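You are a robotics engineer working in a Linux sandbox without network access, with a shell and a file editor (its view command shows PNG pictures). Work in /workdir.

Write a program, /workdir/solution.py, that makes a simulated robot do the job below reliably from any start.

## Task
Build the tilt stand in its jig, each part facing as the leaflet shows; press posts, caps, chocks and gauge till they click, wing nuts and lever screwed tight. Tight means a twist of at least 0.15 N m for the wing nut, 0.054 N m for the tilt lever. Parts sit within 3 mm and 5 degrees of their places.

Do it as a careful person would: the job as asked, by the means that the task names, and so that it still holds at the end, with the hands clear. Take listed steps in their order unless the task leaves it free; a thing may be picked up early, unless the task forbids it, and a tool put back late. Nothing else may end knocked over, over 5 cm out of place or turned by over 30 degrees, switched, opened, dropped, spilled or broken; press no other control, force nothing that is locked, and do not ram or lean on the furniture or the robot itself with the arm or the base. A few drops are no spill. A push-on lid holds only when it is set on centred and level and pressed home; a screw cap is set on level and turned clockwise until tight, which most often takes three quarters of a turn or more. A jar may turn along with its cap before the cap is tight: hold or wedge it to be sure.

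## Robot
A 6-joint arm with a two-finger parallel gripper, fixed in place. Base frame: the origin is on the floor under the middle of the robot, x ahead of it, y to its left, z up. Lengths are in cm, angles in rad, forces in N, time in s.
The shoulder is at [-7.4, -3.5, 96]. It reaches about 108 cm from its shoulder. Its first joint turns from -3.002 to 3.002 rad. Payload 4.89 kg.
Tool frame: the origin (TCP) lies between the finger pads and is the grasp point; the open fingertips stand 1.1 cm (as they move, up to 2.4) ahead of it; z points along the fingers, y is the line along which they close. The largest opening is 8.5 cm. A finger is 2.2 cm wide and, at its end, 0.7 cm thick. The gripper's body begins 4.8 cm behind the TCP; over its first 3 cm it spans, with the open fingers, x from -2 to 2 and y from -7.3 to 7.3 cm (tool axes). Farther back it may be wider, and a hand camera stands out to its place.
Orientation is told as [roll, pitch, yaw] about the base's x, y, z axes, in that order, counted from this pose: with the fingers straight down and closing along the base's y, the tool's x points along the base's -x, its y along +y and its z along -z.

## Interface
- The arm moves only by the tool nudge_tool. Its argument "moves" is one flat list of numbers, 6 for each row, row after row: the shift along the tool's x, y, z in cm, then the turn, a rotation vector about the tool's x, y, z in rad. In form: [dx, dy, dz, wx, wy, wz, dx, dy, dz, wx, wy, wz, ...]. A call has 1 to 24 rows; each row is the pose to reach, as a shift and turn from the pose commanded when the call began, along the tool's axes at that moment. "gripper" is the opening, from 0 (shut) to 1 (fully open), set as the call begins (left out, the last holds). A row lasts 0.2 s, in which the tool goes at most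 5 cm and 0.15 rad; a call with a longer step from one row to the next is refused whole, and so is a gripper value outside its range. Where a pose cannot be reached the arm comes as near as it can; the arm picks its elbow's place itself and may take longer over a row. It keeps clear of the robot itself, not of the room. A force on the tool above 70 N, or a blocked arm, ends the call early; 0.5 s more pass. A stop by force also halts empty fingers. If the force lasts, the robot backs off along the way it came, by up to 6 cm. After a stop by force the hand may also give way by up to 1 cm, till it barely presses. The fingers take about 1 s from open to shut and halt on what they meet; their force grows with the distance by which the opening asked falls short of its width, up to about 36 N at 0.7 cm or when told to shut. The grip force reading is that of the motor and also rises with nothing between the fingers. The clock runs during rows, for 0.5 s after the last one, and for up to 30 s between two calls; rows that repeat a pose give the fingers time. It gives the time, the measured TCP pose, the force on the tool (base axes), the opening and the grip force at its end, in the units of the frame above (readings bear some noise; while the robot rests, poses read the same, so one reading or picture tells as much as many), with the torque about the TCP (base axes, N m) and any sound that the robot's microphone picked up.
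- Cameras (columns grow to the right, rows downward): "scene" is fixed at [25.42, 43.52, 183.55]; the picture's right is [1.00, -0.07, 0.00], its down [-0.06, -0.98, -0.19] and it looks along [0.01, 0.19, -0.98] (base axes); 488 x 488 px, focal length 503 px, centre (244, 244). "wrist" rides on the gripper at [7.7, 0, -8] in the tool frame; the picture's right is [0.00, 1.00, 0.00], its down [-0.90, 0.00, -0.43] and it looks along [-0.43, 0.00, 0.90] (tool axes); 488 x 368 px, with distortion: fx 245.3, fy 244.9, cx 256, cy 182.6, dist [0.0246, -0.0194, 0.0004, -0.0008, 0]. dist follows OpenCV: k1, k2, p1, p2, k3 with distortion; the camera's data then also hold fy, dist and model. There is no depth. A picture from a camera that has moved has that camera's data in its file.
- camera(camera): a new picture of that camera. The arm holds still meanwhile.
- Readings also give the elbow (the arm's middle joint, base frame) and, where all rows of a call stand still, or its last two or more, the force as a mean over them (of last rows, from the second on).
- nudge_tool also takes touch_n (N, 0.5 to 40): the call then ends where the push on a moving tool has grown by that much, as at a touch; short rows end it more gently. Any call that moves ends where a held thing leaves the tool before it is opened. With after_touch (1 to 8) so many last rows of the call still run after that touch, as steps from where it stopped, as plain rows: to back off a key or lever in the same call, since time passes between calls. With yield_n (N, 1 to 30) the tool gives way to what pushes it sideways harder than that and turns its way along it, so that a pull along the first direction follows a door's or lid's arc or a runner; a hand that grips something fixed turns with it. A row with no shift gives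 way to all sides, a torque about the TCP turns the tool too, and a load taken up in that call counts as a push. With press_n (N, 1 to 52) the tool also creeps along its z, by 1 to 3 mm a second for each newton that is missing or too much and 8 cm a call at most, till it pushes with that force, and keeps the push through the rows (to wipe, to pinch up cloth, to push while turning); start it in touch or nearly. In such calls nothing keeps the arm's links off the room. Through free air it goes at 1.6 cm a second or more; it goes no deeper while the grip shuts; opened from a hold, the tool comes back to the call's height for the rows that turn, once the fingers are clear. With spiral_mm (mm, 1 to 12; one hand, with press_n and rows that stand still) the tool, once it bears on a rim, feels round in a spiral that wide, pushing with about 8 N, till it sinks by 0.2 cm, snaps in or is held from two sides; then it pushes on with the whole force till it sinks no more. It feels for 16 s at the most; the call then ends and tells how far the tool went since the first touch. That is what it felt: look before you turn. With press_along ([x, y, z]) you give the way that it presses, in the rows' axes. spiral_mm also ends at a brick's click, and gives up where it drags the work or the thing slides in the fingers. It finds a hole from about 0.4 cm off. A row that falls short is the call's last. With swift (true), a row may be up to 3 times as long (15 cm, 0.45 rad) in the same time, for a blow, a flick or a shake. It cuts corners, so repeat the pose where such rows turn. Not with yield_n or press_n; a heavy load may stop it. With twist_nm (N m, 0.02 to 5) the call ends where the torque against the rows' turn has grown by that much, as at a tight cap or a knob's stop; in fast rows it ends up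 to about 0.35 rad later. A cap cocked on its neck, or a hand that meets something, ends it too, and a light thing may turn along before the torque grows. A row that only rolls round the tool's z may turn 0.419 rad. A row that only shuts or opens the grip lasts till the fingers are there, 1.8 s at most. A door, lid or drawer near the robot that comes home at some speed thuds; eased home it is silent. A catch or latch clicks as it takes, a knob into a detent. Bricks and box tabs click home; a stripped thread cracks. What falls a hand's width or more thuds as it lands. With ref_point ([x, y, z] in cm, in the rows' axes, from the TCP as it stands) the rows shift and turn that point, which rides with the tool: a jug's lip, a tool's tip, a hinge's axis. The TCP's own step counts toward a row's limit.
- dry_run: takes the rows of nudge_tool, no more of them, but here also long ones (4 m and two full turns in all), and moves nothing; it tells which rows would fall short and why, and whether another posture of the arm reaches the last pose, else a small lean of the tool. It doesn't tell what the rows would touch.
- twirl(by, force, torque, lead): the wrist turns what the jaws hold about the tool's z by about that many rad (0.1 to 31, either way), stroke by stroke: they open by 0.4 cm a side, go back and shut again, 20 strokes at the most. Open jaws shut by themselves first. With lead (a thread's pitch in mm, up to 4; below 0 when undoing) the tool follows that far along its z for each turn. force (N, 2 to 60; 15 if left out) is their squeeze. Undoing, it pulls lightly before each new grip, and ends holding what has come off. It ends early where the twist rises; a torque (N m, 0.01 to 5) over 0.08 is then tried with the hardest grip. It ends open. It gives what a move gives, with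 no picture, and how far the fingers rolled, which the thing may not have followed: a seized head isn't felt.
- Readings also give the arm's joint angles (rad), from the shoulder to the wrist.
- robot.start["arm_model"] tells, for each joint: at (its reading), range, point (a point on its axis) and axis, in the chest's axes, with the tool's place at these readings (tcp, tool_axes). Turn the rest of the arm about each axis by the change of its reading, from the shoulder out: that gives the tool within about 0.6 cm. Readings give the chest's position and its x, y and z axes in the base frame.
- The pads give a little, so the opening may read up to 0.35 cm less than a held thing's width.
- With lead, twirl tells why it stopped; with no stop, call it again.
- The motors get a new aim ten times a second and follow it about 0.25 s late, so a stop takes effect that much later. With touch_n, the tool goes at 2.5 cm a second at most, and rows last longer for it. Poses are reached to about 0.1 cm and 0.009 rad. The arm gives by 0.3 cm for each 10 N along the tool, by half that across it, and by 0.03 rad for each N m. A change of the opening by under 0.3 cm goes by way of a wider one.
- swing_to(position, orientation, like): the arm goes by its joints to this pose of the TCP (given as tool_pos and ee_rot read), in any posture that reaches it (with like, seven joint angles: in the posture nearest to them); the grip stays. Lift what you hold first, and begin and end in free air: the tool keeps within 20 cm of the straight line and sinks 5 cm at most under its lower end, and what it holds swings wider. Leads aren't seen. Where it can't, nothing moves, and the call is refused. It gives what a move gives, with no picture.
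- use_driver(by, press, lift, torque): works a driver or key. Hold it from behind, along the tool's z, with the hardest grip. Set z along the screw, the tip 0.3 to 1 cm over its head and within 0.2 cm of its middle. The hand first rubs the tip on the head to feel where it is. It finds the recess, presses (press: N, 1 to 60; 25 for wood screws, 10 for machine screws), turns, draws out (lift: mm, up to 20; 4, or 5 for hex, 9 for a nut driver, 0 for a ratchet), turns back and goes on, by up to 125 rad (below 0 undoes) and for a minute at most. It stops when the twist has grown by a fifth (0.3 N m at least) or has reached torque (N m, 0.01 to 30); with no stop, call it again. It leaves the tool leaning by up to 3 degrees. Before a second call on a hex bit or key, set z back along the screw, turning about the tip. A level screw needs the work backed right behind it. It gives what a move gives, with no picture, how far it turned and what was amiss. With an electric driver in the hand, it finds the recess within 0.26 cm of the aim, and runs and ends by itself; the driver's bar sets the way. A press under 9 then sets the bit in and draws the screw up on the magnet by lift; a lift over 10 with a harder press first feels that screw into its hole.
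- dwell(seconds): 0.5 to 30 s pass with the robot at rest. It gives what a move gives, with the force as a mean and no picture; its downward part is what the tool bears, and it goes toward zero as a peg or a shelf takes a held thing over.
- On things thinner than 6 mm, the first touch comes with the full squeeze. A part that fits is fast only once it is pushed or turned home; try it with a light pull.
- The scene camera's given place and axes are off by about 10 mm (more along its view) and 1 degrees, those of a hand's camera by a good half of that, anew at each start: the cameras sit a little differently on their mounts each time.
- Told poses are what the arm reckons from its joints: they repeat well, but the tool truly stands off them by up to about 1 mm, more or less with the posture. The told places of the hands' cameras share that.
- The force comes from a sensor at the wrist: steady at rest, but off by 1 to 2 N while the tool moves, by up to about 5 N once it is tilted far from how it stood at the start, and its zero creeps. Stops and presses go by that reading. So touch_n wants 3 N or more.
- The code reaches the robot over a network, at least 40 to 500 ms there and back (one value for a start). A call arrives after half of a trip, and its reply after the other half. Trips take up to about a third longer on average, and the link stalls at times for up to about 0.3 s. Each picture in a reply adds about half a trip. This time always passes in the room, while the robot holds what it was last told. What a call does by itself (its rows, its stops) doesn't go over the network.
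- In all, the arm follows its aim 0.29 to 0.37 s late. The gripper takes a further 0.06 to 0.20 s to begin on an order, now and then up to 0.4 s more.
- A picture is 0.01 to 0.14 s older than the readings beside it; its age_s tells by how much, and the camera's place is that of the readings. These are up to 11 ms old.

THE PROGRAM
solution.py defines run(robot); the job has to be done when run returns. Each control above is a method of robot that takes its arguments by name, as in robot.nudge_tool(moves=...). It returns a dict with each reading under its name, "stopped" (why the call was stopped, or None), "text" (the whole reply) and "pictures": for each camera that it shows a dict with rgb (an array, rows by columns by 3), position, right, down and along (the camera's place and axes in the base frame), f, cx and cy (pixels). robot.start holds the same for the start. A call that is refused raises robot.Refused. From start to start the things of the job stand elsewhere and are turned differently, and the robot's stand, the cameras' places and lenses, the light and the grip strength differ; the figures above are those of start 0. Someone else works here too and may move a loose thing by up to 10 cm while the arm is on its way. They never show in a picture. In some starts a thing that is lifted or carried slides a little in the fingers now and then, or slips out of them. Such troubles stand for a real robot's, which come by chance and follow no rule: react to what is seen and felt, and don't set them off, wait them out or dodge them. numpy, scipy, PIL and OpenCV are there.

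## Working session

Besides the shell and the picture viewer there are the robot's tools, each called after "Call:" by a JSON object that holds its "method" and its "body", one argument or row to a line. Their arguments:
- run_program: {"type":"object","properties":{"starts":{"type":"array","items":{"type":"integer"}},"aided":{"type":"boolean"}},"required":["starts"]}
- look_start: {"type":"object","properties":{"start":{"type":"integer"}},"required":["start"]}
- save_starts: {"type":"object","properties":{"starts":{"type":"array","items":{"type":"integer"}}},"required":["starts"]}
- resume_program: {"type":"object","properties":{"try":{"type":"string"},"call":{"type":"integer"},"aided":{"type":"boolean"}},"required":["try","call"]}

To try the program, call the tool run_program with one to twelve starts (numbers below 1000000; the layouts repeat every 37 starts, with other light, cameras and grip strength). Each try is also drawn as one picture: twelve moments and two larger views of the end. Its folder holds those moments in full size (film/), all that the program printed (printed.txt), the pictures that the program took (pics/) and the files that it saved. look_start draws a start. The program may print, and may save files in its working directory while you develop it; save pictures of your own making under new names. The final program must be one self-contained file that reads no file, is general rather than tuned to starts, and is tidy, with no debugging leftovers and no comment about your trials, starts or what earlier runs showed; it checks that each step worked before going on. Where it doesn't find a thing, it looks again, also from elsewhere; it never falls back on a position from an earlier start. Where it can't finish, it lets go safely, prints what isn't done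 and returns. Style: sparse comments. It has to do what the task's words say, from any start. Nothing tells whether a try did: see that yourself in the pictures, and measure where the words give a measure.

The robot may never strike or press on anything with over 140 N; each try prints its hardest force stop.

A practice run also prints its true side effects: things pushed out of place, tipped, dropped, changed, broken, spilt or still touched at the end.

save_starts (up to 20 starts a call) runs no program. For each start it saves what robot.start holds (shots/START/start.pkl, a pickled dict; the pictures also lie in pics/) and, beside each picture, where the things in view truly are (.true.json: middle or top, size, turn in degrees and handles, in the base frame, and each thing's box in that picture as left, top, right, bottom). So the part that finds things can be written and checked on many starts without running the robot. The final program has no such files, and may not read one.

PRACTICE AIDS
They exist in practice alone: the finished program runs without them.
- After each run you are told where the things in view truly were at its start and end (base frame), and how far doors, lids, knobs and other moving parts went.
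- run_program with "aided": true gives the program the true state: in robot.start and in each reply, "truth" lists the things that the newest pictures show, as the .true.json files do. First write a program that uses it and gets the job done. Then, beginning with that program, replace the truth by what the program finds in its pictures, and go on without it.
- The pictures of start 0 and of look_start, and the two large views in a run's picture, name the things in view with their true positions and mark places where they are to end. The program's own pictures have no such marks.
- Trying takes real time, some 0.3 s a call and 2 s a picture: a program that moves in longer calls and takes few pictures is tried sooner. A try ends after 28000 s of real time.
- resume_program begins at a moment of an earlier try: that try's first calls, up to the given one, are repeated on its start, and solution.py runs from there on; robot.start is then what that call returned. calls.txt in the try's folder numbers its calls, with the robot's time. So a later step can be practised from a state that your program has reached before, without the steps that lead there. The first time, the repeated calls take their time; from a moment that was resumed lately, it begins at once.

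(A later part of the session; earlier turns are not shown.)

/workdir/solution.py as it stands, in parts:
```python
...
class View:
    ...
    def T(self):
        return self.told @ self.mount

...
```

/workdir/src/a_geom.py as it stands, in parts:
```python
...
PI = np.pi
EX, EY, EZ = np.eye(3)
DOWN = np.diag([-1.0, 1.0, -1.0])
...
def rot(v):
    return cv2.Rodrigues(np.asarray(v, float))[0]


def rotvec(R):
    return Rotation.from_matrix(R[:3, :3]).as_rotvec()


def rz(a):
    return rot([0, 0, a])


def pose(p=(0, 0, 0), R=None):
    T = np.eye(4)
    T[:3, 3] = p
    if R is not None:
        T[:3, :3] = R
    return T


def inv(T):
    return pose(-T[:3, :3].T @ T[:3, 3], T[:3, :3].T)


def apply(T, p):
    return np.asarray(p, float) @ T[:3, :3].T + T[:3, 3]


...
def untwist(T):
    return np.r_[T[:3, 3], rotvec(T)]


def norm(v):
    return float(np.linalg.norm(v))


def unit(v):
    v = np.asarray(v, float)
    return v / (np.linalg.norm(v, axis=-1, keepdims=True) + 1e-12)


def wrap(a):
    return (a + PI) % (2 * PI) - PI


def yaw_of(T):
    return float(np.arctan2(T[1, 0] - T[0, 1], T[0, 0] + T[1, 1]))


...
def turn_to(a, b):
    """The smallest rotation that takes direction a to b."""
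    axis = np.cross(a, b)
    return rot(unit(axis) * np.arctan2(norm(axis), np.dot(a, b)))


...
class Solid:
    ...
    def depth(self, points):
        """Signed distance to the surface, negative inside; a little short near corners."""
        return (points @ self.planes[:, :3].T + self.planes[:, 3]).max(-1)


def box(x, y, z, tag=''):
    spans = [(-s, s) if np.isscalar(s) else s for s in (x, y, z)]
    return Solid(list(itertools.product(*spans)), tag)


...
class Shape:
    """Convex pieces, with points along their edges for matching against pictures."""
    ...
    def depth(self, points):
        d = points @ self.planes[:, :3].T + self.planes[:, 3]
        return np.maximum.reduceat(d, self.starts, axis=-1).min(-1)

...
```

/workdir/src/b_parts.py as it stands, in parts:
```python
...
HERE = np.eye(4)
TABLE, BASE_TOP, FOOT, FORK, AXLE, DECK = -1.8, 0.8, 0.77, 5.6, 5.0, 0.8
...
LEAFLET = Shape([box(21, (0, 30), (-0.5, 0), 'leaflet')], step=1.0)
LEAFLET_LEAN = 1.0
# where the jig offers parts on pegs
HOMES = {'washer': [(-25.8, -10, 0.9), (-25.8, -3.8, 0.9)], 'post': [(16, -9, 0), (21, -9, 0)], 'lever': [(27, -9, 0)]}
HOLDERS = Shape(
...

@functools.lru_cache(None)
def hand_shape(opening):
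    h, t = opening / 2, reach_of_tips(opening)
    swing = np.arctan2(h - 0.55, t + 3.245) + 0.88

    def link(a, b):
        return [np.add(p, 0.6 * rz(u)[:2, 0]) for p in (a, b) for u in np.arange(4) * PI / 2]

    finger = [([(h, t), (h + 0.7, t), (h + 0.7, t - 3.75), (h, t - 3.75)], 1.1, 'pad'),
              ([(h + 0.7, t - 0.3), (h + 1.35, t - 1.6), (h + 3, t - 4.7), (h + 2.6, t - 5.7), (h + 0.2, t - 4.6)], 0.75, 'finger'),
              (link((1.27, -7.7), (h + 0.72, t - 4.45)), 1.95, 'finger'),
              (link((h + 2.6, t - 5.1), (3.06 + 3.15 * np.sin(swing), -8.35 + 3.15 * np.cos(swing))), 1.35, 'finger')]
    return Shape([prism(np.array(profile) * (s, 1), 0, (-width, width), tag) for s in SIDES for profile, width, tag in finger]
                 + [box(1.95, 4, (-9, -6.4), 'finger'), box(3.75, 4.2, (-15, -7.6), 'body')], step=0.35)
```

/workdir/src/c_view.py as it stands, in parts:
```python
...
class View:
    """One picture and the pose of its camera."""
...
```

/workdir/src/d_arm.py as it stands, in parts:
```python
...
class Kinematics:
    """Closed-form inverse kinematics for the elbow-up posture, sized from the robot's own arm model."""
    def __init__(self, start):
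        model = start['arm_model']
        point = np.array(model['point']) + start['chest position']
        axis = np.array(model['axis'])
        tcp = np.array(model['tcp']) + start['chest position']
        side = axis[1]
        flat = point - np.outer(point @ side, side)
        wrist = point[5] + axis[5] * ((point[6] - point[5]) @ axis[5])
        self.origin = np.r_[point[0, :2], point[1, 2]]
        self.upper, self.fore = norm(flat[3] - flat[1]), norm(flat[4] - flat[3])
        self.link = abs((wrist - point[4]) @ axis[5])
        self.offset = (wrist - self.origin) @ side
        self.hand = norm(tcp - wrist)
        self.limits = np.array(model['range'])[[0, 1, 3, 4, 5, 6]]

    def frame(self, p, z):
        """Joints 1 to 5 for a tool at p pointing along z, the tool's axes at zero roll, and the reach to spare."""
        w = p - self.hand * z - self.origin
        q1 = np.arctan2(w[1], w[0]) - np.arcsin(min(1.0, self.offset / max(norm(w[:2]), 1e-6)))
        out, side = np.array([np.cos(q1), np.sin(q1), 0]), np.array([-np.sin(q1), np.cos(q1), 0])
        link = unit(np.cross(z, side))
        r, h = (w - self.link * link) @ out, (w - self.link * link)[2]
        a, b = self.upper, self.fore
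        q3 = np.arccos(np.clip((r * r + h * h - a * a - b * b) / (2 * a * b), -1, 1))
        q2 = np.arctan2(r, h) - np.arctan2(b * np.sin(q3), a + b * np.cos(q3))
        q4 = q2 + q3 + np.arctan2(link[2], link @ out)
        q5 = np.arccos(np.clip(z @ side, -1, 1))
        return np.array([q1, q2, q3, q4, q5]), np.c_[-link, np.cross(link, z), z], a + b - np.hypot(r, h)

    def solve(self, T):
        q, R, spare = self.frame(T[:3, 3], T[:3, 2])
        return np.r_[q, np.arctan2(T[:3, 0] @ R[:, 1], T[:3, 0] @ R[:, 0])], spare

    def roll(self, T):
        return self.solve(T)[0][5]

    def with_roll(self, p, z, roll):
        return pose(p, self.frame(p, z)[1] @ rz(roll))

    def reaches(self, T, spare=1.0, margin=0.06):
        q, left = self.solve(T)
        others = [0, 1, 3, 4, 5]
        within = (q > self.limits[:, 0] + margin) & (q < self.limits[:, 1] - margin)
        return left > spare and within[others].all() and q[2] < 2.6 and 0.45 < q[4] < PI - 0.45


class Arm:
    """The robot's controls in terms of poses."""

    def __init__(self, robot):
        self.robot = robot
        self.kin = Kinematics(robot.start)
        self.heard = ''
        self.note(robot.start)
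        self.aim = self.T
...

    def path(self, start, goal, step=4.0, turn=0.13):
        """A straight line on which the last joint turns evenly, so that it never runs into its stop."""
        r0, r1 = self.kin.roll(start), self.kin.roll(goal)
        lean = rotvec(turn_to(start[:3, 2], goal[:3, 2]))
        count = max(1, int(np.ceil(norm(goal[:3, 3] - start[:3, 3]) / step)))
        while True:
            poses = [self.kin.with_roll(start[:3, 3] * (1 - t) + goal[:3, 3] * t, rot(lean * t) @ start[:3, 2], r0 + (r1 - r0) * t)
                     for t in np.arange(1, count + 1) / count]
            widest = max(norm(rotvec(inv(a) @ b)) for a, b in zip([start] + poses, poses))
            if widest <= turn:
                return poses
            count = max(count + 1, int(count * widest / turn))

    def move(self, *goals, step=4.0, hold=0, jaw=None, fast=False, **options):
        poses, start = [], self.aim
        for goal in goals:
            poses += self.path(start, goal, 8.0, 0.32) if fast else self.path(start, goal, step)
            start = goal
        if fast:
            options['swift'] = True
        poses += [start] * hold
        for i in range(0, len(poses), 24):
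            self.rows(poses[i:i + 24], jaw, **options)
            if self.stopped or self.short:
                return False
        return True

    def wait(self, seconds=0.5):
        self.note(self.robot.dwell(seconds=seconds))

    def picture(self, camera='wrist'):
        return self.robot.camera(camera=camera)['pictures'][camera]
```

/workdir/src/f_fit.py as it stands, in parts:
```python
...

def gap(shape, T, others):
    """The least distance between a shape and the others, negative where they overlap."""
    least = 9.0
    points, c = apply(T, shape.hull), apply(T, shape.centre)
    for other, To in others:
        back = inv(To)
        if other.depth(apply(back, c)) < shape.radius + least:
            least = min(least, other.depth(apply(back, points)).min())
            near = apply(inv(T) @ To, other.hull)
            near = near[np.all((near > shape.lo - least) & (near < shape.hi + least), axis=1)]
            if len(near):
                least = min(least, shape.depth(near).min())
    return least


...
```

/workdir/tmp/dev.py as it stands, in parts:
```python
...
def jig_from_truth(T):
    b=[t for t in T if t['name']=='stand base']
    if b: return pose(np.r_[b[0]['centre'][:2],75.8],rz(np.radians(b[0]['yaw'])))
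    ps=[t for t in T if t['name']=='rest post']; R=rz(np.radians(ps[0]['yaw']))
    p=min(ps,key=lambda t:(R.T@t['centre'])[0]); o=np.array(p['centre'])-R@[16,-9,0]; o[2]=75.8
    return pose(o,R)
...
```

View /workdir/start0/pics/000_scene.png

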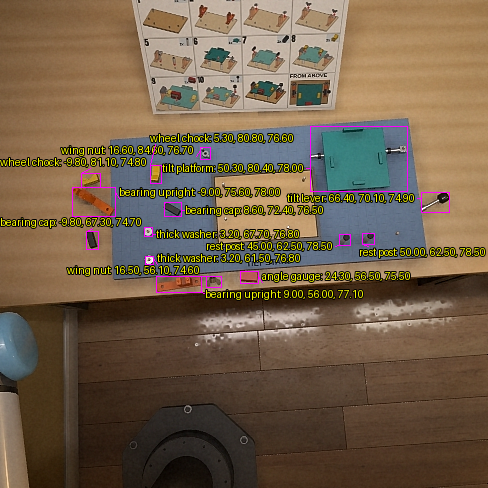

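```bash
cd /workdir && cat tmp/t.py tmp/t_loc.py tmp/pfit.py tmp/mont.py; cat src/y_exp.py; ls shots/0 shots/0/pics runs/011_start0; python3 - <<'E'
import json
for t in json.load(open('shots/0/pics/000_scene.true.json')) if isinstance(json.load(open('shots/0/pics/000_scene.true.json')),list) else json.load(open('shots/0/pics/000_scene.true.json')).items(): print(t)
E
```

```text
exec(open('/workdir/tmp/dev.py').read())
ims=[]
for r in ('0','10','15','16','33','34'):
    J,lens,V,C,L=calibrated('011_start'+r); W=[v for v in V if v.tag=='survey']
    b=Bench(); t0=time.time(); b.find_leaflet(W); t1=time.time(); LOGS.clear()
    b.search(W); print(r,b.leaflet[:3,3],round(t1-t0,1),round(time.time()-t1,1),compare(b,truth_list(L,J)),[(s[:2].tolist(),k,v,float(h)) for s,k,v,h in LOGS])
    for p in b.parts:
        if p.kind in('nut','cap','lever'): p.T=None
    vo=b.votes(W,[oddness(v)*(1-0.8*seams(v,[(BOARD,HERE)])) for v in W],0.6,0.6)
    ims+=[cv2.resize(cv2.cvtColor((vo[::-1]*400).clip(0,255).astype(np.uint8),8),(760,368)),overlay(W[0],[(LEAFLET,b.leaflet),(HOLDERS,HERE)],size=488)]
mont([np.hstack([ims[i][:367],ims[i+1][:367]]) for i in range(0,12,2)],'tmp/a.png',2,0.8)
exec(open('/workdir/tmp/dev.py').read())
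INST=[]; ims=[]; rng=np.random.default_rng(0); FIX=[(BOARD,HERE),(BASE,HERE),(TABLE_TOP,HERE)]
for r in ('0','10','15','16','33','34'):
    J,lens,V,C,L=calibrated('011_start'+r)
    for tag in dict.fromkeys(v.tag for v in V if v.tag[0]=='{'):
        t=json.loads(tag); n=t['name'].split()[-1]; W=[v for v in V if v.tag==tag]; c=apply(inv(J),t['centre'])
        t0=time.time(); m,sh,T=locate(n,c+rng.normal(0,0.25,3),W,FIX); dt=time.time()-t0
        print(f"{r} {n:8} v{len(W)} m{m:6.1f} sh{sh:.2f} d{apply(T,SHAPES[n].centre)-c} tilt {np.degrees(tilt_of(T)):.0f}/{t['tilt']} gap {gap(SHAPES[n],T,FIX):.2f} {dt:.1f}s")
        INST.append((r,n,T,W,t))
        if n in ("upright","platform") and t["tilt"] or r=="15" and n=="nut":
          for v in W[:2]: ims.append(overlay(v,[(SHAPES[n],T,FIX)],c,int(SHAPES[n].radius*300/norm(v.eye-c))+4,240))
mont(ims,'tmp/a.png',8)
from scipy.spatial import cKDTree
def rounded(x,y,z0,z1,r,tag=''):
    P=[]
    for el in np.linspace(0,PI/2,4):
        for az in np.linspace(0,PI/2,4):
            d=r*np.array([np.cos(el)*np.cos(az),np.cos(el)*np.sin(az),np.sin(el)])
            for sx in SIDES:
                for sy in SIDES: P+=[(sx*(x-r+d[0]),sy*(y-r+d[1]),z1-r+d[2])]+([(sx*(x-r+d[0]),sy*(y-r+d[1]),z0)] if el==0 else [])
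    return Solid(P,tag,outline_only=True)
PAR=dict(nut=dict(r=0.7,h=1.0,t=0.2,a0=0.2,x1=1.25,z1=0.55,x2=1.6,z2=1.15,x3=1.6,z3=1.6,x4=1.3,x5=0.95,top=1.9,x6=0.62,z6=1.3,hr=0.3),
 cap=dict(x=0.7,y=1.8,h=1.4,s=0.65,r=0.12,x2=0.7,y2=1.8),gauge=dict(x=1.9,y=1.0,h=3.0,s=0.65,r=0.15,x2=1.9,y2=1.0),
 chock=dict(x=0.8,y=1.75,h=1.7,v=0.3,vh=0.9,sx=0.38,sy=1.32),
 upright=dict(w=0.9,y0=-3.2,y1=6.4,f=0.73,tx=0.7,ty=1.4,th=5.6,sy=0.44,sh=4.58,ky=1.0,kr=0.23,kh=6.2,h0=-2.3,h1=5.2,hr=0.33),
 lever=dict(r0=0.65,h0=1.1,r1=0.4,k0=4.8,kr0=0.9,k1=5.2,kr=1.12,k2=6.3,kr3=0.7,h=6.8),
 platform=dict(x=6.78,y0=-8.39,y1=5.19,z0=0.41,z1=0.8,hx=2.2,hy=4.62,hz=2.25,cx0=4.99,cx1=5.59,cy0=-3.26,cy1=-0.74,cz=1.45,gx=1.3,gy0=-7.51,gy1=-6.89,gz=1.48,ar=0.4,a0=-9.8,c0=7.44,c1=8.03,cr=0.68,u0=10.0,u1=11.4,uy=0.7,uz=0.68,sx=10.7,sr=0.26,sz=1.73))
def mk(name,**o):
    d=dict(PAR[name]); d.update(o); p=type('p',(),d)
    if name=='nut': return Shape([rod(p.r,(0,p.h))]+[prism([(s*x,z) for x,z in ((0.6,p.a0),(p.x1,p.z1),(p.x2,p.z2),(p.x3,p.z3),(p.x4,p.top),(p.x5,p.top),(p.x6,p.z6),(0.55,0.9))],1,(-p.t,p.t)) for s in SIDES],ring(p.hr,(0,0),p.h)+ring(p.hr,(0,0),0,-1),0.1)
    if name in('cap','gauge'): return Shape([box(p.x,p.y,(0,p.s)),rounded(p.x2,p.y2,p.s,p.h,p.r)],step=0.1)
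    if name=='chock': return Shape([box(p.x,p.v,(0,p.vh))]+[prism([(s*p.y,0),(s*p.v,0),(s*p.v,p.vh),(s*p.y,p.h)],0,(-p.x,p.x)) for s in SIDES],loop(rectangle(p.sx,p.sy,0),-EZ),0.1)
    if name=='upright':
        S=[box(p.w,(p.y0,p.y1),(0,p.f)),box(p.tx,p.ty,(p.f,p.sh))]
        for s in SIDES: S+=[box(p.tx,(s*p.sy,s*p.ty),(p.sh,p.th)),lathe([(p.kr,p.th),(p.kr,p.kh-0.2),(p.kr*0.6,p.kh)],(0,s*p.ky),sides=12,outline_only=True)]
        return Shape(S,ring(p.hr,(0,p.h0),p.f)+ring(p.hr,(0,p.h1),p.f)+ring(p.hr,(0,p.h0),0,-1)+ring(p.hr,(0,p.h1),0,-1),step=0.1)
    if name=='lever': return Shape([rod(p.r0,(0,p.h0)),rod(p.r1,(p.h0,p.k0)),lathe([(p.kr0,p.k0),(p.kr,p.k1),(p.kr,p.k2),(p.kr3,p.h)],outline_only=True)],step=0.1)
    if name=='platform':
        return Shape([box(p.x,(p.y0,p.y1),(p.z0,p.z1)),box(p.hx,(p.hy,p.y1),(p.z1,p.hz)),box((p.cx0,p.cx1),(p.cy0,p.cy1),(p.z1,p.cz)),box((-p.cx1,-p.cx0),(p.cy0,p.cy1),(p.z1,p.cz)),
          box(p.gx,(p.gy0,p.gy1),(p.z1,p.gz)),rod(p.ar,(p.a0,p.u0),axis=0),rod(p.cr,(p.c0,p.c1),axis=0),rod(p.cr,(-p.c1,-p.c0),axis=0),box((p.u0,p.u1),p.uy,p.uz),rod(p.sr,(p.uz,p.sz),(p.sx,0))],step=0.15)
def pfit(name,inst,fixed=(),its=7):
    keys=[k for k in PAR[name] if k not in fixed]; P0=dict(PAR[name]); inst=[[T,W,sig] for T,W,sig in inst]
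    for it in range(its):
        s=mk(name); F=lambda s:np.c_[s.point,0.5*(s.n+s.m)]; D=[]
        for k in keys:
            t=mk(name,**{k:PAR[name][k]+0.003}); j=cKDTree(F(t)).query(F(s))[1]; d=t.point[j]-s.point
            d-=s.tangent*(d*s.tangent).sum(1,keepdims=True); d/=0.003; d[np.linalg.norm(d,axis=1)>3]=0; D.append(d)
        D=np.array(D); H=np.eye(len(keys))*100; g=-100*np.array([PAR[name][k]-P0[k] for k in keys]); rr=[]
        for I in inst:
            T=I[0]=refine(s,I[0],I[1],FIX,I[2],(2,1.5)); h=np.diag(np.r_[I[2]**-2.,np.zeros(len(keys))]); b=np.zeros(len(h))
            for v in I[1]:
                e=Edges(v,s,T,2,FIX)
                if not len(e.idx): continue
                B=e.by_object(s.centre); A=np.c_[B@np.kron(np.eye(2),T[:3,:3].T),np.einsum('kni,ni->nk',D[:,e.idx],B[:,:3])]; w=e.pull(0.8)
                h+=A.T@(A*w[:,None]); b+=A.T@(w*e.offset); rr.append(np.median(abs(e.offset)))
            K=h[6:,:6]@np.linalg.inv(h[:6,:6]); H+=h[6:,6:]-K@h[:6,6:]; g+=b[6:]-K@b[:6]
        for k,d in zip(keys,np.linalg.solve(H,g)): PAR[name][k]+=d
    print(name,len(inst),np.round(np.median(rr),2),{k:round(float(v),2) for k,v in PAR[name].items()})
    return mk(name),inst
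def steady(view,known):
    x=np.zeros(6); T0=view.T; P=np.diag(np.array([0.04]*3+[0.0015]*3)**-2.)
    for reach in (2.5,2,1.5):
        H,g=P.copy(),-P@x
        for s,T in known:
            e=Edges(view,s,T,reach,[k for k in known if k[0] is not s]); A=e.by_camera(); w=e.pull(reach/2.5); H+=A.T@(A*w[:,None]); g+=A.T@(w*e.offset)
        x+=np.linalg.solve(H,g); view.T=T0@twist(x)
import sys,cv2,numpy as np
def mont(files,out,cols=2,sc=1.0,crop=None):
    ims=[]
    for f in files:
        im=cv2.imread(f) if isinstance(f,str) else f
        if crop: im=im[crop[1]:crop[3],crop[0]:crop[2]]
        ims.append(cv2.resize(im,None,fx=sc,fy=sc,interpolation=cv2.INTER_CUBIC))
    h=max(i.shape[0] for i in ims); w=max(i.shape[1] for i in ims)
    ims=[cv2.copyMakeBorder(i,0,h-i.shape[0],0,w-i.shape[1],0) for i in ims]
    while len(ims)%cols: ims.append(np.zeros_like(ims[0]))
    cv2.imwrite(out,np.vstack([np.hstack(ims[i:i+cols]) for i in range(0,len(ims),cols)]))
if __name__=='__main__':
    mont(sys.argv[4:],sys.argv[1],int(sys.argv[2]),float(sys.argv[3]))
def run(robot):
    robot=Spy(robot); a=Arm(robot); t0=time.time()
    J=pose([34,66.5,75.8]); Ji=inv(J)
    def P(x,y,tip,w,yaw): return J@pose([x,y,tip+reach_of_tips(w)],rz(yaw)@DOWN)
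    def say(s=''): print(robot.n,s,brief(a.reply,J),f'[{time.time()-t0:.0f}]')
    def up(z=14): a.move(shifted(a.aim,[0,0,max(0,75.8+z-a.aim[2,3])]))
    def to(T,d=1.5,**k):
        z=max(T[2,3]+d,88)
        a.move(shifted(a.aim,[0,0,max(0,z-a.aim[2,3])]),shifted(T,[0,0,z-T[2,3]]),shifted(T,[0,0,d]),hold=1,**k)
    def truth(*names):
        o=robot.camera(camera='wrist')
        for t in o['truth']:
            if t['name'].split()[-1] in names: print('    ',t['name'],apply(Ji,t['centre']).round(2),t['yaw'],t['tilt'])
    def pick(T,w,pre=1.5):
        to(T,2.5,jaw=w+pre); a.move(T,step=1,hold=1); a.move(a.aim,jaw=0); say('grip'); up(); say('lifted')
    def down(d,f=4,**k): a.move(shifted(a.aim,[0,0,-d]),step=0.15,touch_n=f,**k); say('down')
    def press(f,n=6,**k): a.rows([a.aim]*n,press_n=f,**k); say(f'press{f}')
    def release(w): a.move(a.aim,jaw=w); up()
    def pc(name,c,yaw): 
        R=rz(np.radians(yaw)); return np.array(c)-R@SHAPES[name].centre-J[:3,3]
    try:
        ax=a.T[:3,3].copy(); ax[:2]=apply(J,[8.85,5.2,0])[:2]
        def W(z,q): return a.kin.with_roll(np.r_[ax[:2],z],-EZ,q)
        z=a.T[2,3]
        for k in range(9):
            a.rows([W(z,2.9),W(z+1.2,2.9)]+[W(z+1.2,q) for q in np.linspace(2.9,-2.9,16)[1:]]+[W(z,-2.9)]*2,jaw=2.4)
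            a.rows([a.aim],jaw=0); say('regrip')
            a.rows([W(z-0.12*(i+1)/20,q) for i,q in enumerate(np.linspace(-2.9,2.9,21)[1:])],twist_nm=0.1); say('turn')
            z-=0.125
            if k%2 or a.stopped: truth('nut')
            if a.stopped: break
        a.wait(0.5); say('rest')
        for k in range(4):
            if a.kin.roll(a.aim)>2.8: break
            a.rows([a.aim@pose(R=rz(0.03*i)) for i in (1,2,3,3,3)]); say('tighten')
            if abs(a.torque[2])>0.25: break
        truth('nut'); release(2.4)
        for x,sx in ((16,1),(21,-1)):
            pick(P(x,-9,3.6,1.3,PI/2),1.3)
            to(P(sx*4.53,-5.2,2.1+3.6,1.3,PI/2),0); say('hover'); truth('post')
            down(1.6)
            if a.T[2,3]-75.8-reach_of_tips(1.3)-3.6>1.55: press(10,spiral_mm=3)
            for f in ((10,20,30) if sx>0 else (30,)): press(f,5)
            truth('post'); release(2.6)
        pick(P(20.5,10.6+4.9,1.4+0.95,0.6,0),0.6); truth('platform'); a.wait(1); say('hold')
        to(P(0,4.9,5.8+1.6+0.95,0.6,0),0); say('hover'); truth('platform')
        down(1.8); truth('platform'); a.move(a.aim,jaw=2.0); say('open'); up(); truth('platform')
    finally: save_log()
runs/011_start0:
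calls.txt
film
film.png
log.pkl
pics
printed.txt
solution.py

shots/0:
pics
start.pkl

shots/0/pics:
000_scene.json
000_scene.png
000_scene.true.json
000_wrist.json
000_wrist.png
000_wrist.true.json
('time_s', 0.0)
('things', [{'name': 'bearing upright', 'centre': [9.0, 56.0, 77.1], 'size': [1.8, 9.6, 6.2], 'yaw': 94.0, 'tilt': 0, 'foot_top_z': [74.0, 80.2], 'box': [156, 276, 201, 292]}, {'name': 'thick washer', 'centre': [3.2, 61.5, 76.8], 'size': [1.8, 1.8, 0.3], 'yaw': 0.0, 'tilt': 0, 'foot_top_z': [76.7, 77.0], 'box': [145, 256, 153, 264]}, {'name': 'bearing upright', 'centre': [-9.0, 75.6, 78.0], 'size': [1.8, 9.6, 6.2], 'yaw': -127.0, 'tilt': 13, 'foot_top_z': [74.0, 82.1], 'box': [72, 187, 115, 216]}, {'name': 'thick washer', 'centre': [3.2, 67.7, 76.8], 'size': [1.8, 1.8, 0.3], 'yaw': 0.0, 'tilt': 0, 'foot_top_z': [76.7, 77.0], 'box': [144, 227, 152, 236]}, {'name': 'tilt platform', 'centre': [50.3, 80.4, 78.0], 'size': [21.2, 13.6, 3.0], 'yaw': 0.0, 'tilt': 0, 'foot_top_z': [76.5, 79.5], 'box': [310, 126, 407, 191]}, {'name': 'wing nut', 'centre': [16.6, 84.6, 76.7], 'size': [3.2, 1.4, 1.9], 'yaw': -55.0, 'tilt': 0, 'foot_top_z': [75.8, 77.7], 'box': [200, 147, 210, 159]}, {'name': 'rest post', 'centre': [45.0, 62.5, 78.5], 'size': [1.3, 1.3, 5.4], 'yaw': 0.0, 'tilt': 0, 'foot_top_z': [75.8, 81.2], 'box': [339, 234, 350, 245]}, {'name': 'wing nut', 'centre': [16.5, 56.1, 74.6], 'size': [3.2, 1.4, 1.9], 'yaw': 4.0, 'tilt': 119, 'foot_top_z': [73.6, 75.7], 'box': [206, 276, 221, 287]}, {'name': 'rest post', 'centre': [50.0, 62.5, 78.5], 'size': [1.3, 1.3, 5.4], 'yaw': 0.0, 'tilt': 0, 'foot_top_z': [75.8, 81.2], 'box': [362, 233, 374, 244]}, {'name': 'bearing cap', 'centre': [8.6, 72.4, 76.5], 'size': [1.4, 3.6, 1.4], 'yaw': -124.0, 'tilt': 0, 'foot_top_z': [75.8,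 77.2], 'box': [164, 202, 181, 216]}, {'name': 'wheel chock', 'centre': [-9.8, 81.1, 74.8], 'size': [1.6, 3.5, 1.7], 'yaw': 106.0, 'tilt': 90, 'foot_top_z': [74.0, 75.6], 'box': [81, 173, 100, 187]}, {'name': 'bearing cap', 'centre': [-9.8, 67.3, 74.7], 'size': [1.4, 3.6, 1.4], 'yaw': -165.0, 'tilt': 0, 'foot_top_z': [74.0, 75.4], 'box': [86, 231, 98, 249]}, {'name': 'wheel chock', 'centre': [5.3, 80.8, 76.6], 'size': [1.6, 3.5, 1.7], 'yaw': -10.0, 'tilt': 0, 'foot_top_z': [75.8, 77.5], 'box': [150, 165, 161, 183]}, {'name': 'angle gauge', 'centre': [24.3, 56.5, 75.5], 'size': [3.8, 2.0, 3.0], 'yaw': 172.0, 'tilt': 0, 'foot_top_z': [74.0, 77.0], 'box': [240, 271, 258, 283]}, {'name': 'tilt lever', 'centre': [66.4, 70.1, 74.9], 'size': [2.3, 2.3, 6.8], 'yaw': 118.0, 'tilt': 85, 'foot_top_z': [73.0, 76.8], 'box': [421, 192, 449, 212]}])
```

```bash
cd /workdir && df -h . | tail -1 && rm -f src/m1.txt src/m_common.txt src/x1.py src/x2.py src/xlib.py && python3 - <<'E'
import re
s=open('src/d_arm.py').read()
a=s.index('    def frame(self, p, z):'); b=s.index('    def solve(self, T):')
s=s[:a]+'''    def reframe(self, D):
        self.origin, self.heading = apply(inv(D), self.origin), self.heading + yaw_of(D)

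    def frame(self, p, z):
        """Joints 1 to 5 for a tool at p pointing along z, the tool's axes at zero roll, and the reach to spare."""
        w = p - self.hand * z - self.origin
        q1 = np.arctan2(w[1], w[0]) - np.arcsin(min(1.0, self.offset / max(norm(w[:2]), 1e-6)))
        out, side, _ = rz(q1).T
        link = unit(cross(z, side))
        r, h = (w - self.link * link) @ out, (w - self.link * link)[2]
        a, b = self.upper, self.fore
        q3 = np.arccos(np.clip((r * r + h * h - a * a - b * b) / (2 * a * b), -1, 1))
        q2 = np.arctan2(r, h) - np.arctan2(b * np.sin(q3), a + b * np.cos(q3))
        q4 = q2 + q3 + np.arctan2(link[2], link @ out)
        q5 = np.arccos(np.clip(z @ side, -1, 1))
        return np.array([wrap(q1 + self.heading), q2, q3, q4, q5]), np.array([-link, cross(link, z), z]).T, a + b - np.hypot(r, h)

    def links(self, T):
        """Points along the wrist and the forearm."""
        q, R, _ = self.frame(T[:3, 3], T[:3, 2])
        out, side, _ = rz(q[0] - self.heading).T
        wrist = T[:3, 3] - self.hand * T[:3, 2]
        knuckle = wrist + self.link * R[:, 0]
        end = knuckle - self.offset * side
        elbow = self.origin + self.upper * (np.sin(q[1]) * out + np.cos(q[1]) * EZ)
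        return np.array([wrist + 5 * T[:3, 2], wrist - 2 * T[:3, 2], knuckle, knuckle + 2 * R[:, 0], (knuckle + end) / 2, end,
                         (3 * end + elbow) / 4, (end + elbow) / 2])

'''+s[b:]
s=s.replace("        self.limits = np.array(model['range'])[[0, 1, 3, 4, 5, 6]]\n","        self.limits = np.array(model['range'])[[0, 1, 3, 4, 5, 6]]\n        self.heading = 0.0\n")
a=s.index('class Arm:')
s=s[:a]+'''    def path(self, start, goal, step=4.0, turn=0.13):
        """A straight line on which the last joint turns evenly, so that it never runs into its stop."""
        r0, r1 = self.roll(start), self.roll(goal)
        lean = rotvec(turn_to(start[:3, 2], goal[:3, 2]))
        count = max(1, int(np.ceil(norm(goal[:3, 3] - start[:3, 3]) / step)))
        while True:
            poses = [self.with_roll(start[:3, 3] * (1 - t) + goal[:3, 3] * t, rot(lean * t) @ start[:3, 2], r0 + (r1 - r0) * t)
                     for t in np.arange(1, count + 1) / count]
            widest = max(norm(rotvec(inv(a) @ b)) for a, b in zip([start] + poses, poses))
            if widest <= turn:
                return poses
            count = max(count + 1, int(count * widest / turn))


class Arm:
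    """The robot's controls in terms of poses. aim is the pose last commanded, T the one measured."""

    def __init__(self, robot):
        self.robot = robot
        self.kin = Kinematics(robot.start)
        self.frame = HERE
        self.clicks = 0
        self.note(robot.start)
        self.aim = self.T

    def reframe(self, D):
        self.frame = self.frame @ D
        self.T, self.aim = inv(D) @ self.T, inv(D) @ self.aim
        self.kin.reframe(D)

    def note(self, reply):
        self.T = inv(self.frame) @ pose(reply['tool_pos'], Rotation.from_euler('xyz', reply['ee_rot']).as_matrix() @ DOWN)
        self.force = np.array(reply.get('mean force', reply['force']), float) @ self.frame[:3, :3]
        self.torque = np.array(reply['torque'], float) @ self.frame[:3, :3]
        self.opening = reply['opening']
        self.stopped = bool(reply['stopped']) or 'out of reach' in reply['text']
        heard = ' '.join(line for line in reply['text'].splitlines() if line.startswith('heard'))
        self.clicks += 'snap' in heard or 'click' in heard

    def rows(self, poses, jaw=None, **options):
        """Runs through the poses; tells whether it got to the last."""
        if jaw is not None:
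            options['gripper'] = float(np.clip(jaw / 8.5, 0, 1))
        for i in range(0, len(poses), 24):
            back = inv(self.aim)
            self.note(self.robot.nudge_tool(moves=[float(x) for T in poses[i:i + 24] for x in untwist(back @ T)], **options))
            self.aim = self.T if self.stopped or 'press_n' in options else poses[i:i + 24][-1]
            if self.stopped:
                return False
        return True

    def move(self, *goals, step=4.0, hold=0, fast=False, **options):
        poses, start = [], self.aim
        for goal in goals:
            poses += self.kin.path(start, goal, 8.0, 0.3) if fast else self.kin.path(start, goal, step)
            start = goal
            poses += [goal] * fast
        return self.rows(poses + [start] * hold, **options, **({'swift': True} if fast else {}))

    def settle(self, goal, within=0.025):
        """In free air, brings the measured pose onto the goal."""
        for _ in range(4):
            error = untwist(inv(self.T) @ goal)
            if norm(error[:3]) + 3 * norm(error[3:]) < within:
                break
            self.aim = self.T
            self.move(goal, step=1.5, hold=1)
        self.aim = self.T

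    def grip(self, opening):
        self.rows([self.aim], jaw=opening)

    def wait(self, seconds=0.5):
        self.note(self.robot.dwell(seconds=seconds))

    def view(self, camera='wrist'):
        view = View(self.robot.camera(camera=camera)['pictures'][camera], self.frame)
        view.tool, view.opening = self.T, self.opening
        return view
'''
s=s.replace("q[4] < PI - 0.45\n\n\n    def path","q[4] < PI - 0.45\n\n    def path")
open('src/d_arm.py','w').write(s)

s=open('src/a_geom.py').read()
s=s.replace('''def wrap(a):''','''def cross(a, b):
    return np.array([a[1] * b[2] - a[2] * b[1], a[2] * b[0] - a[0] * b[2], a[0] * b[1] - a[1] * b[0]])


def wrap(a):''').replace("    axis = np.cross(a, b)\n    return rot(","    axis = cross(a, b)\n    return rot(")
open('src/a_geom.py','w').write(s)

s=open('src/f_fit.py').read()
a=s.index('def gap('); b=s.index('@functools.lru_cache(None)\ndef attitudes')
s=s[:a]+'''def gap(shape, T, others, least=3.0):
    """The least distance between a shape and the others, negative where they overlap."""
    c = apply(T, shape.centre)
    for other, To in others:
        if norm(c - apply(To, other.centre)) < shape.radius + other.radius + least:
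            between = inv(To) @ T
            for a, b, M in ((shape, other, between), (other, shape, inv(between))):
                points = apply(M, a.hull)
                points = points[(abs(points - b.centre) < b.hi - b.centre + max(least, 0)).all(1)]
                if len(points):
                    least = min(least, b.depth(points).min())
    return least


'''+s[b:]
open('src/f_fit.py','w').write(s)

s=open('src/b_parts.py').read()
s=s.replace("box(3.75, 4.2, (-15, -7.6), 'body')], step=0.35)","box(3.75, 4.2, (-16, -7.6), 'body'),\n                    box((3.75, 10.6), 2.4, (-12, -7.3), 'body')], step=0.35)")
s=s.replace("LEAFLET_LEAN = 1.0\n","LEAFLET_LEAN = 1.0\nWALLS = Shape([box((59, 99), (-19, 60), (TABLE, 12)), box((-99, -62), (-19, 60), (TABLE, 60)), box(99, (44, 60), (TABLE, 60))], step=200)\n")
open('src/b_parts.py','w').write(s)
E
python3 - <<'E'
exec(open('/workdir/tmp/dev.py').read())
for s in range(37):
    st=pickle.load(open(f'/workdir/shots/{s}/start.pkl','rb')); tr=json.load(open(f'/workdir/shots/{s}/pics/000_scene.true.json'))['things']
    k=Kinematics(st)
    try: J=jig_from_truth(tr)
    except Exception as e: print(s,'nojig'); continue
    k.reframe(J); p=[t for t in tr if 'platform' in t['name']]
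    print(s,k.origin.round(0),round(k.heading,2),apply(inv(J),st['tool_pos']).round(0),[(apply(inv(J),t['centre']).round(0).tolist(),round(t['yaw']-np.degrees(yaw_of(J))),t['tilt']) for t in p])
print(k.hand,k.link,k.offset,k.upper,k.fore,k.limits)
E
```

```text
/dev/vda        252G  1.8G   80G   3% /
0 [-23. -71.  20.] 0.0 [-50. -22.  28.] [([21.0, 9.0, 2.0], 0, 0)]
1 [-30. -72.  20.] -0.79 [-21. -32.  27.] [([21.0, 9.0, 2.0], 0, 0)]
2 [-30. -62.  20.] -0.79 [-21.  -6.  29.] [([21.0, 9.0, 2.0], 0, 0)]
3 [-30. -62.  20.] -0.79 [ 22. -36.  25.] [([21.0, 9.0, 2.0], 0, 0)]
4 [-20. -62.  20.] -0.79 [-23. -17.  27.] [([21.0, 9.0, 2.0], 0, 0)]
5 [-25. -67.  20.] -0.79 [  2. -25.  28.] [([21.0, 9.0, 2.0], 0, 0)]
6 [-25. -67.  20.] -0.79 [-52. -27.  29.] [([21.0, 9.0, 2.0], 0, 0)]
7 [-25. -62.  20.] -0.79 [-12. -11.  29.] [([21.0, 9.0, 2.0], 0, 0)]
8 [-30. -62.  20.] -0.79 [ -9. -16.  27.] [([21.0, 9.0, 2.0], 0, 0)]
9 [-25. -72.  20.] -0.79 [-52. -35.  27.] [([21.0, 9.0, 2.0], 0, 0)]
10 [-15. -72.  20.] -0.79 [-45. -27.  31.] [([26.0, 7.0, 2.0], -81, 14)]
11 [-28. -66.  20.] 0.0 [ -5. -29.  27.] [([21.0, 9.0, 2.0], 0, 0)]
12 [-20. -67.  20.] -0.79 [-24.  -9.  24.] [([21.0, 9.0, 2.0], 0, 0)]
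13 [-28. -62.  20.] 0.0 [ -9. -19.  30.] [([21.0, 9.0, 2.0], 0, 0)]
14 [-33. -71.  20.] 0.0 [-25. -28.  32.] [([21.0, 9.0, 2.0], 0, 0)]
15 [-25. -72.  20.] -0.79 [-13. -34.  28.] [([21.0, 9.0, 2.0], 0, 0)]
16 [-30. -62.  20.] -0.79 [  0. -22.  25.] [([26.0, 4.0, 2.0], 186, 6)]
17 [-20. -67.  20.] -0.79 [-13. -22.  31.] [([23.0, 8.0, 2.0], 7, 0)]
18 [-28. -72.  20.] 0.0 [  8. -41.  24.] [([21.0, 9.0, 2.0], 0, 0)]
19 [-15. -72.  20.] -0.79 [ 16. -33.  30.] [([21.0, 9.0, 2.0], 0, 0)]
20 [-30. -72.  20.] -0.79 [  1. -33.  27.] [([21.0, 9.0, 2.0], 0, 0)]
21 [-30. -72.  20.] -0.79 [ -3. -30.  24.] [([21.0, 9.0, 2.0], 0, 0)]
22 [-25. -62.  20.] -0.79 [-38. -24.  29.] [([21.0, 9.0, 2.0], 0, 0)]
23 [-28. -66.  20.] 0.0 [-19. -13.  30.] [([21.0, 9.0, 2.0], 0, 0)]
24 [-33. -57.  20.] 0.0 [-40.  -5.  29.] [([21.0, 9.0, 2.0], 0, 0)]
25 [-15. -62.  20.] -0.79 [ 19. -22.  32.] [([21.0, 9.0, 2.0], 0, 0)]
26 [-33. -66.  20.] 0.0 [ -3. -29.  25.] [([21.0, 9.0, 2.0], 0, 0)]
27 [-30. -57.  20.] -0.79 [ 0. -7. 32.] [([21.0, 9.0, 2.0], 0, 0)]
28 [-20. -62.  20.] -0.79 [  3. -24.  34.] [([21.0, 9.0, 2.0], 0, 0)]
29 [-15. -67.  20.] -0.79 [  2. -19.  27.] [([24.0, 8.0, 2.0], 10, 0)]
30 [-33. -62.  20.] 0.0 [-49.  -7.  33.] [([21.0, 9.0, 2.0], 0, 0)]
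31 [-33. -66.  20.] 0.0 [-16.  -6.  29.] [([21.0, 9.0, 2.0], 0, 0)]
32 [-33. -71.  20.] 0.0 [-56. -16.  32.] [([21.0, 9.0, 2.0], 0, 0)]
33 [-20. -52.  20.] -0.79 [ 16. -23.  25.] [([21.0, 9.0, 2.0], 0, 0)]
34 [-20. -57.  20.] -0.79 [-36. -14.  25.] [([21.0, 9.0, 2.0], 0, 0)]
35 [-23. -57.  20.] 0.0 [-34.  -0.  29.] [([21.0, 9.0, 2.0], 0, 0)]
36 [-25. -52.  20.] -0.79 [ 11. -17.  33.] [([21.0, 9.0, 2.0], 0, 0)]
24.205040612807736 9.999281807700307 13.397460000000002 42.49558793847548 39.20844931476329 [[-2.967  2.967]
 [-1.658  1.955]
 [ 0.035  2.862]
 [-1.152  4.765]
 [-2.967  2.967]
 [-3.054  3.054]]
```

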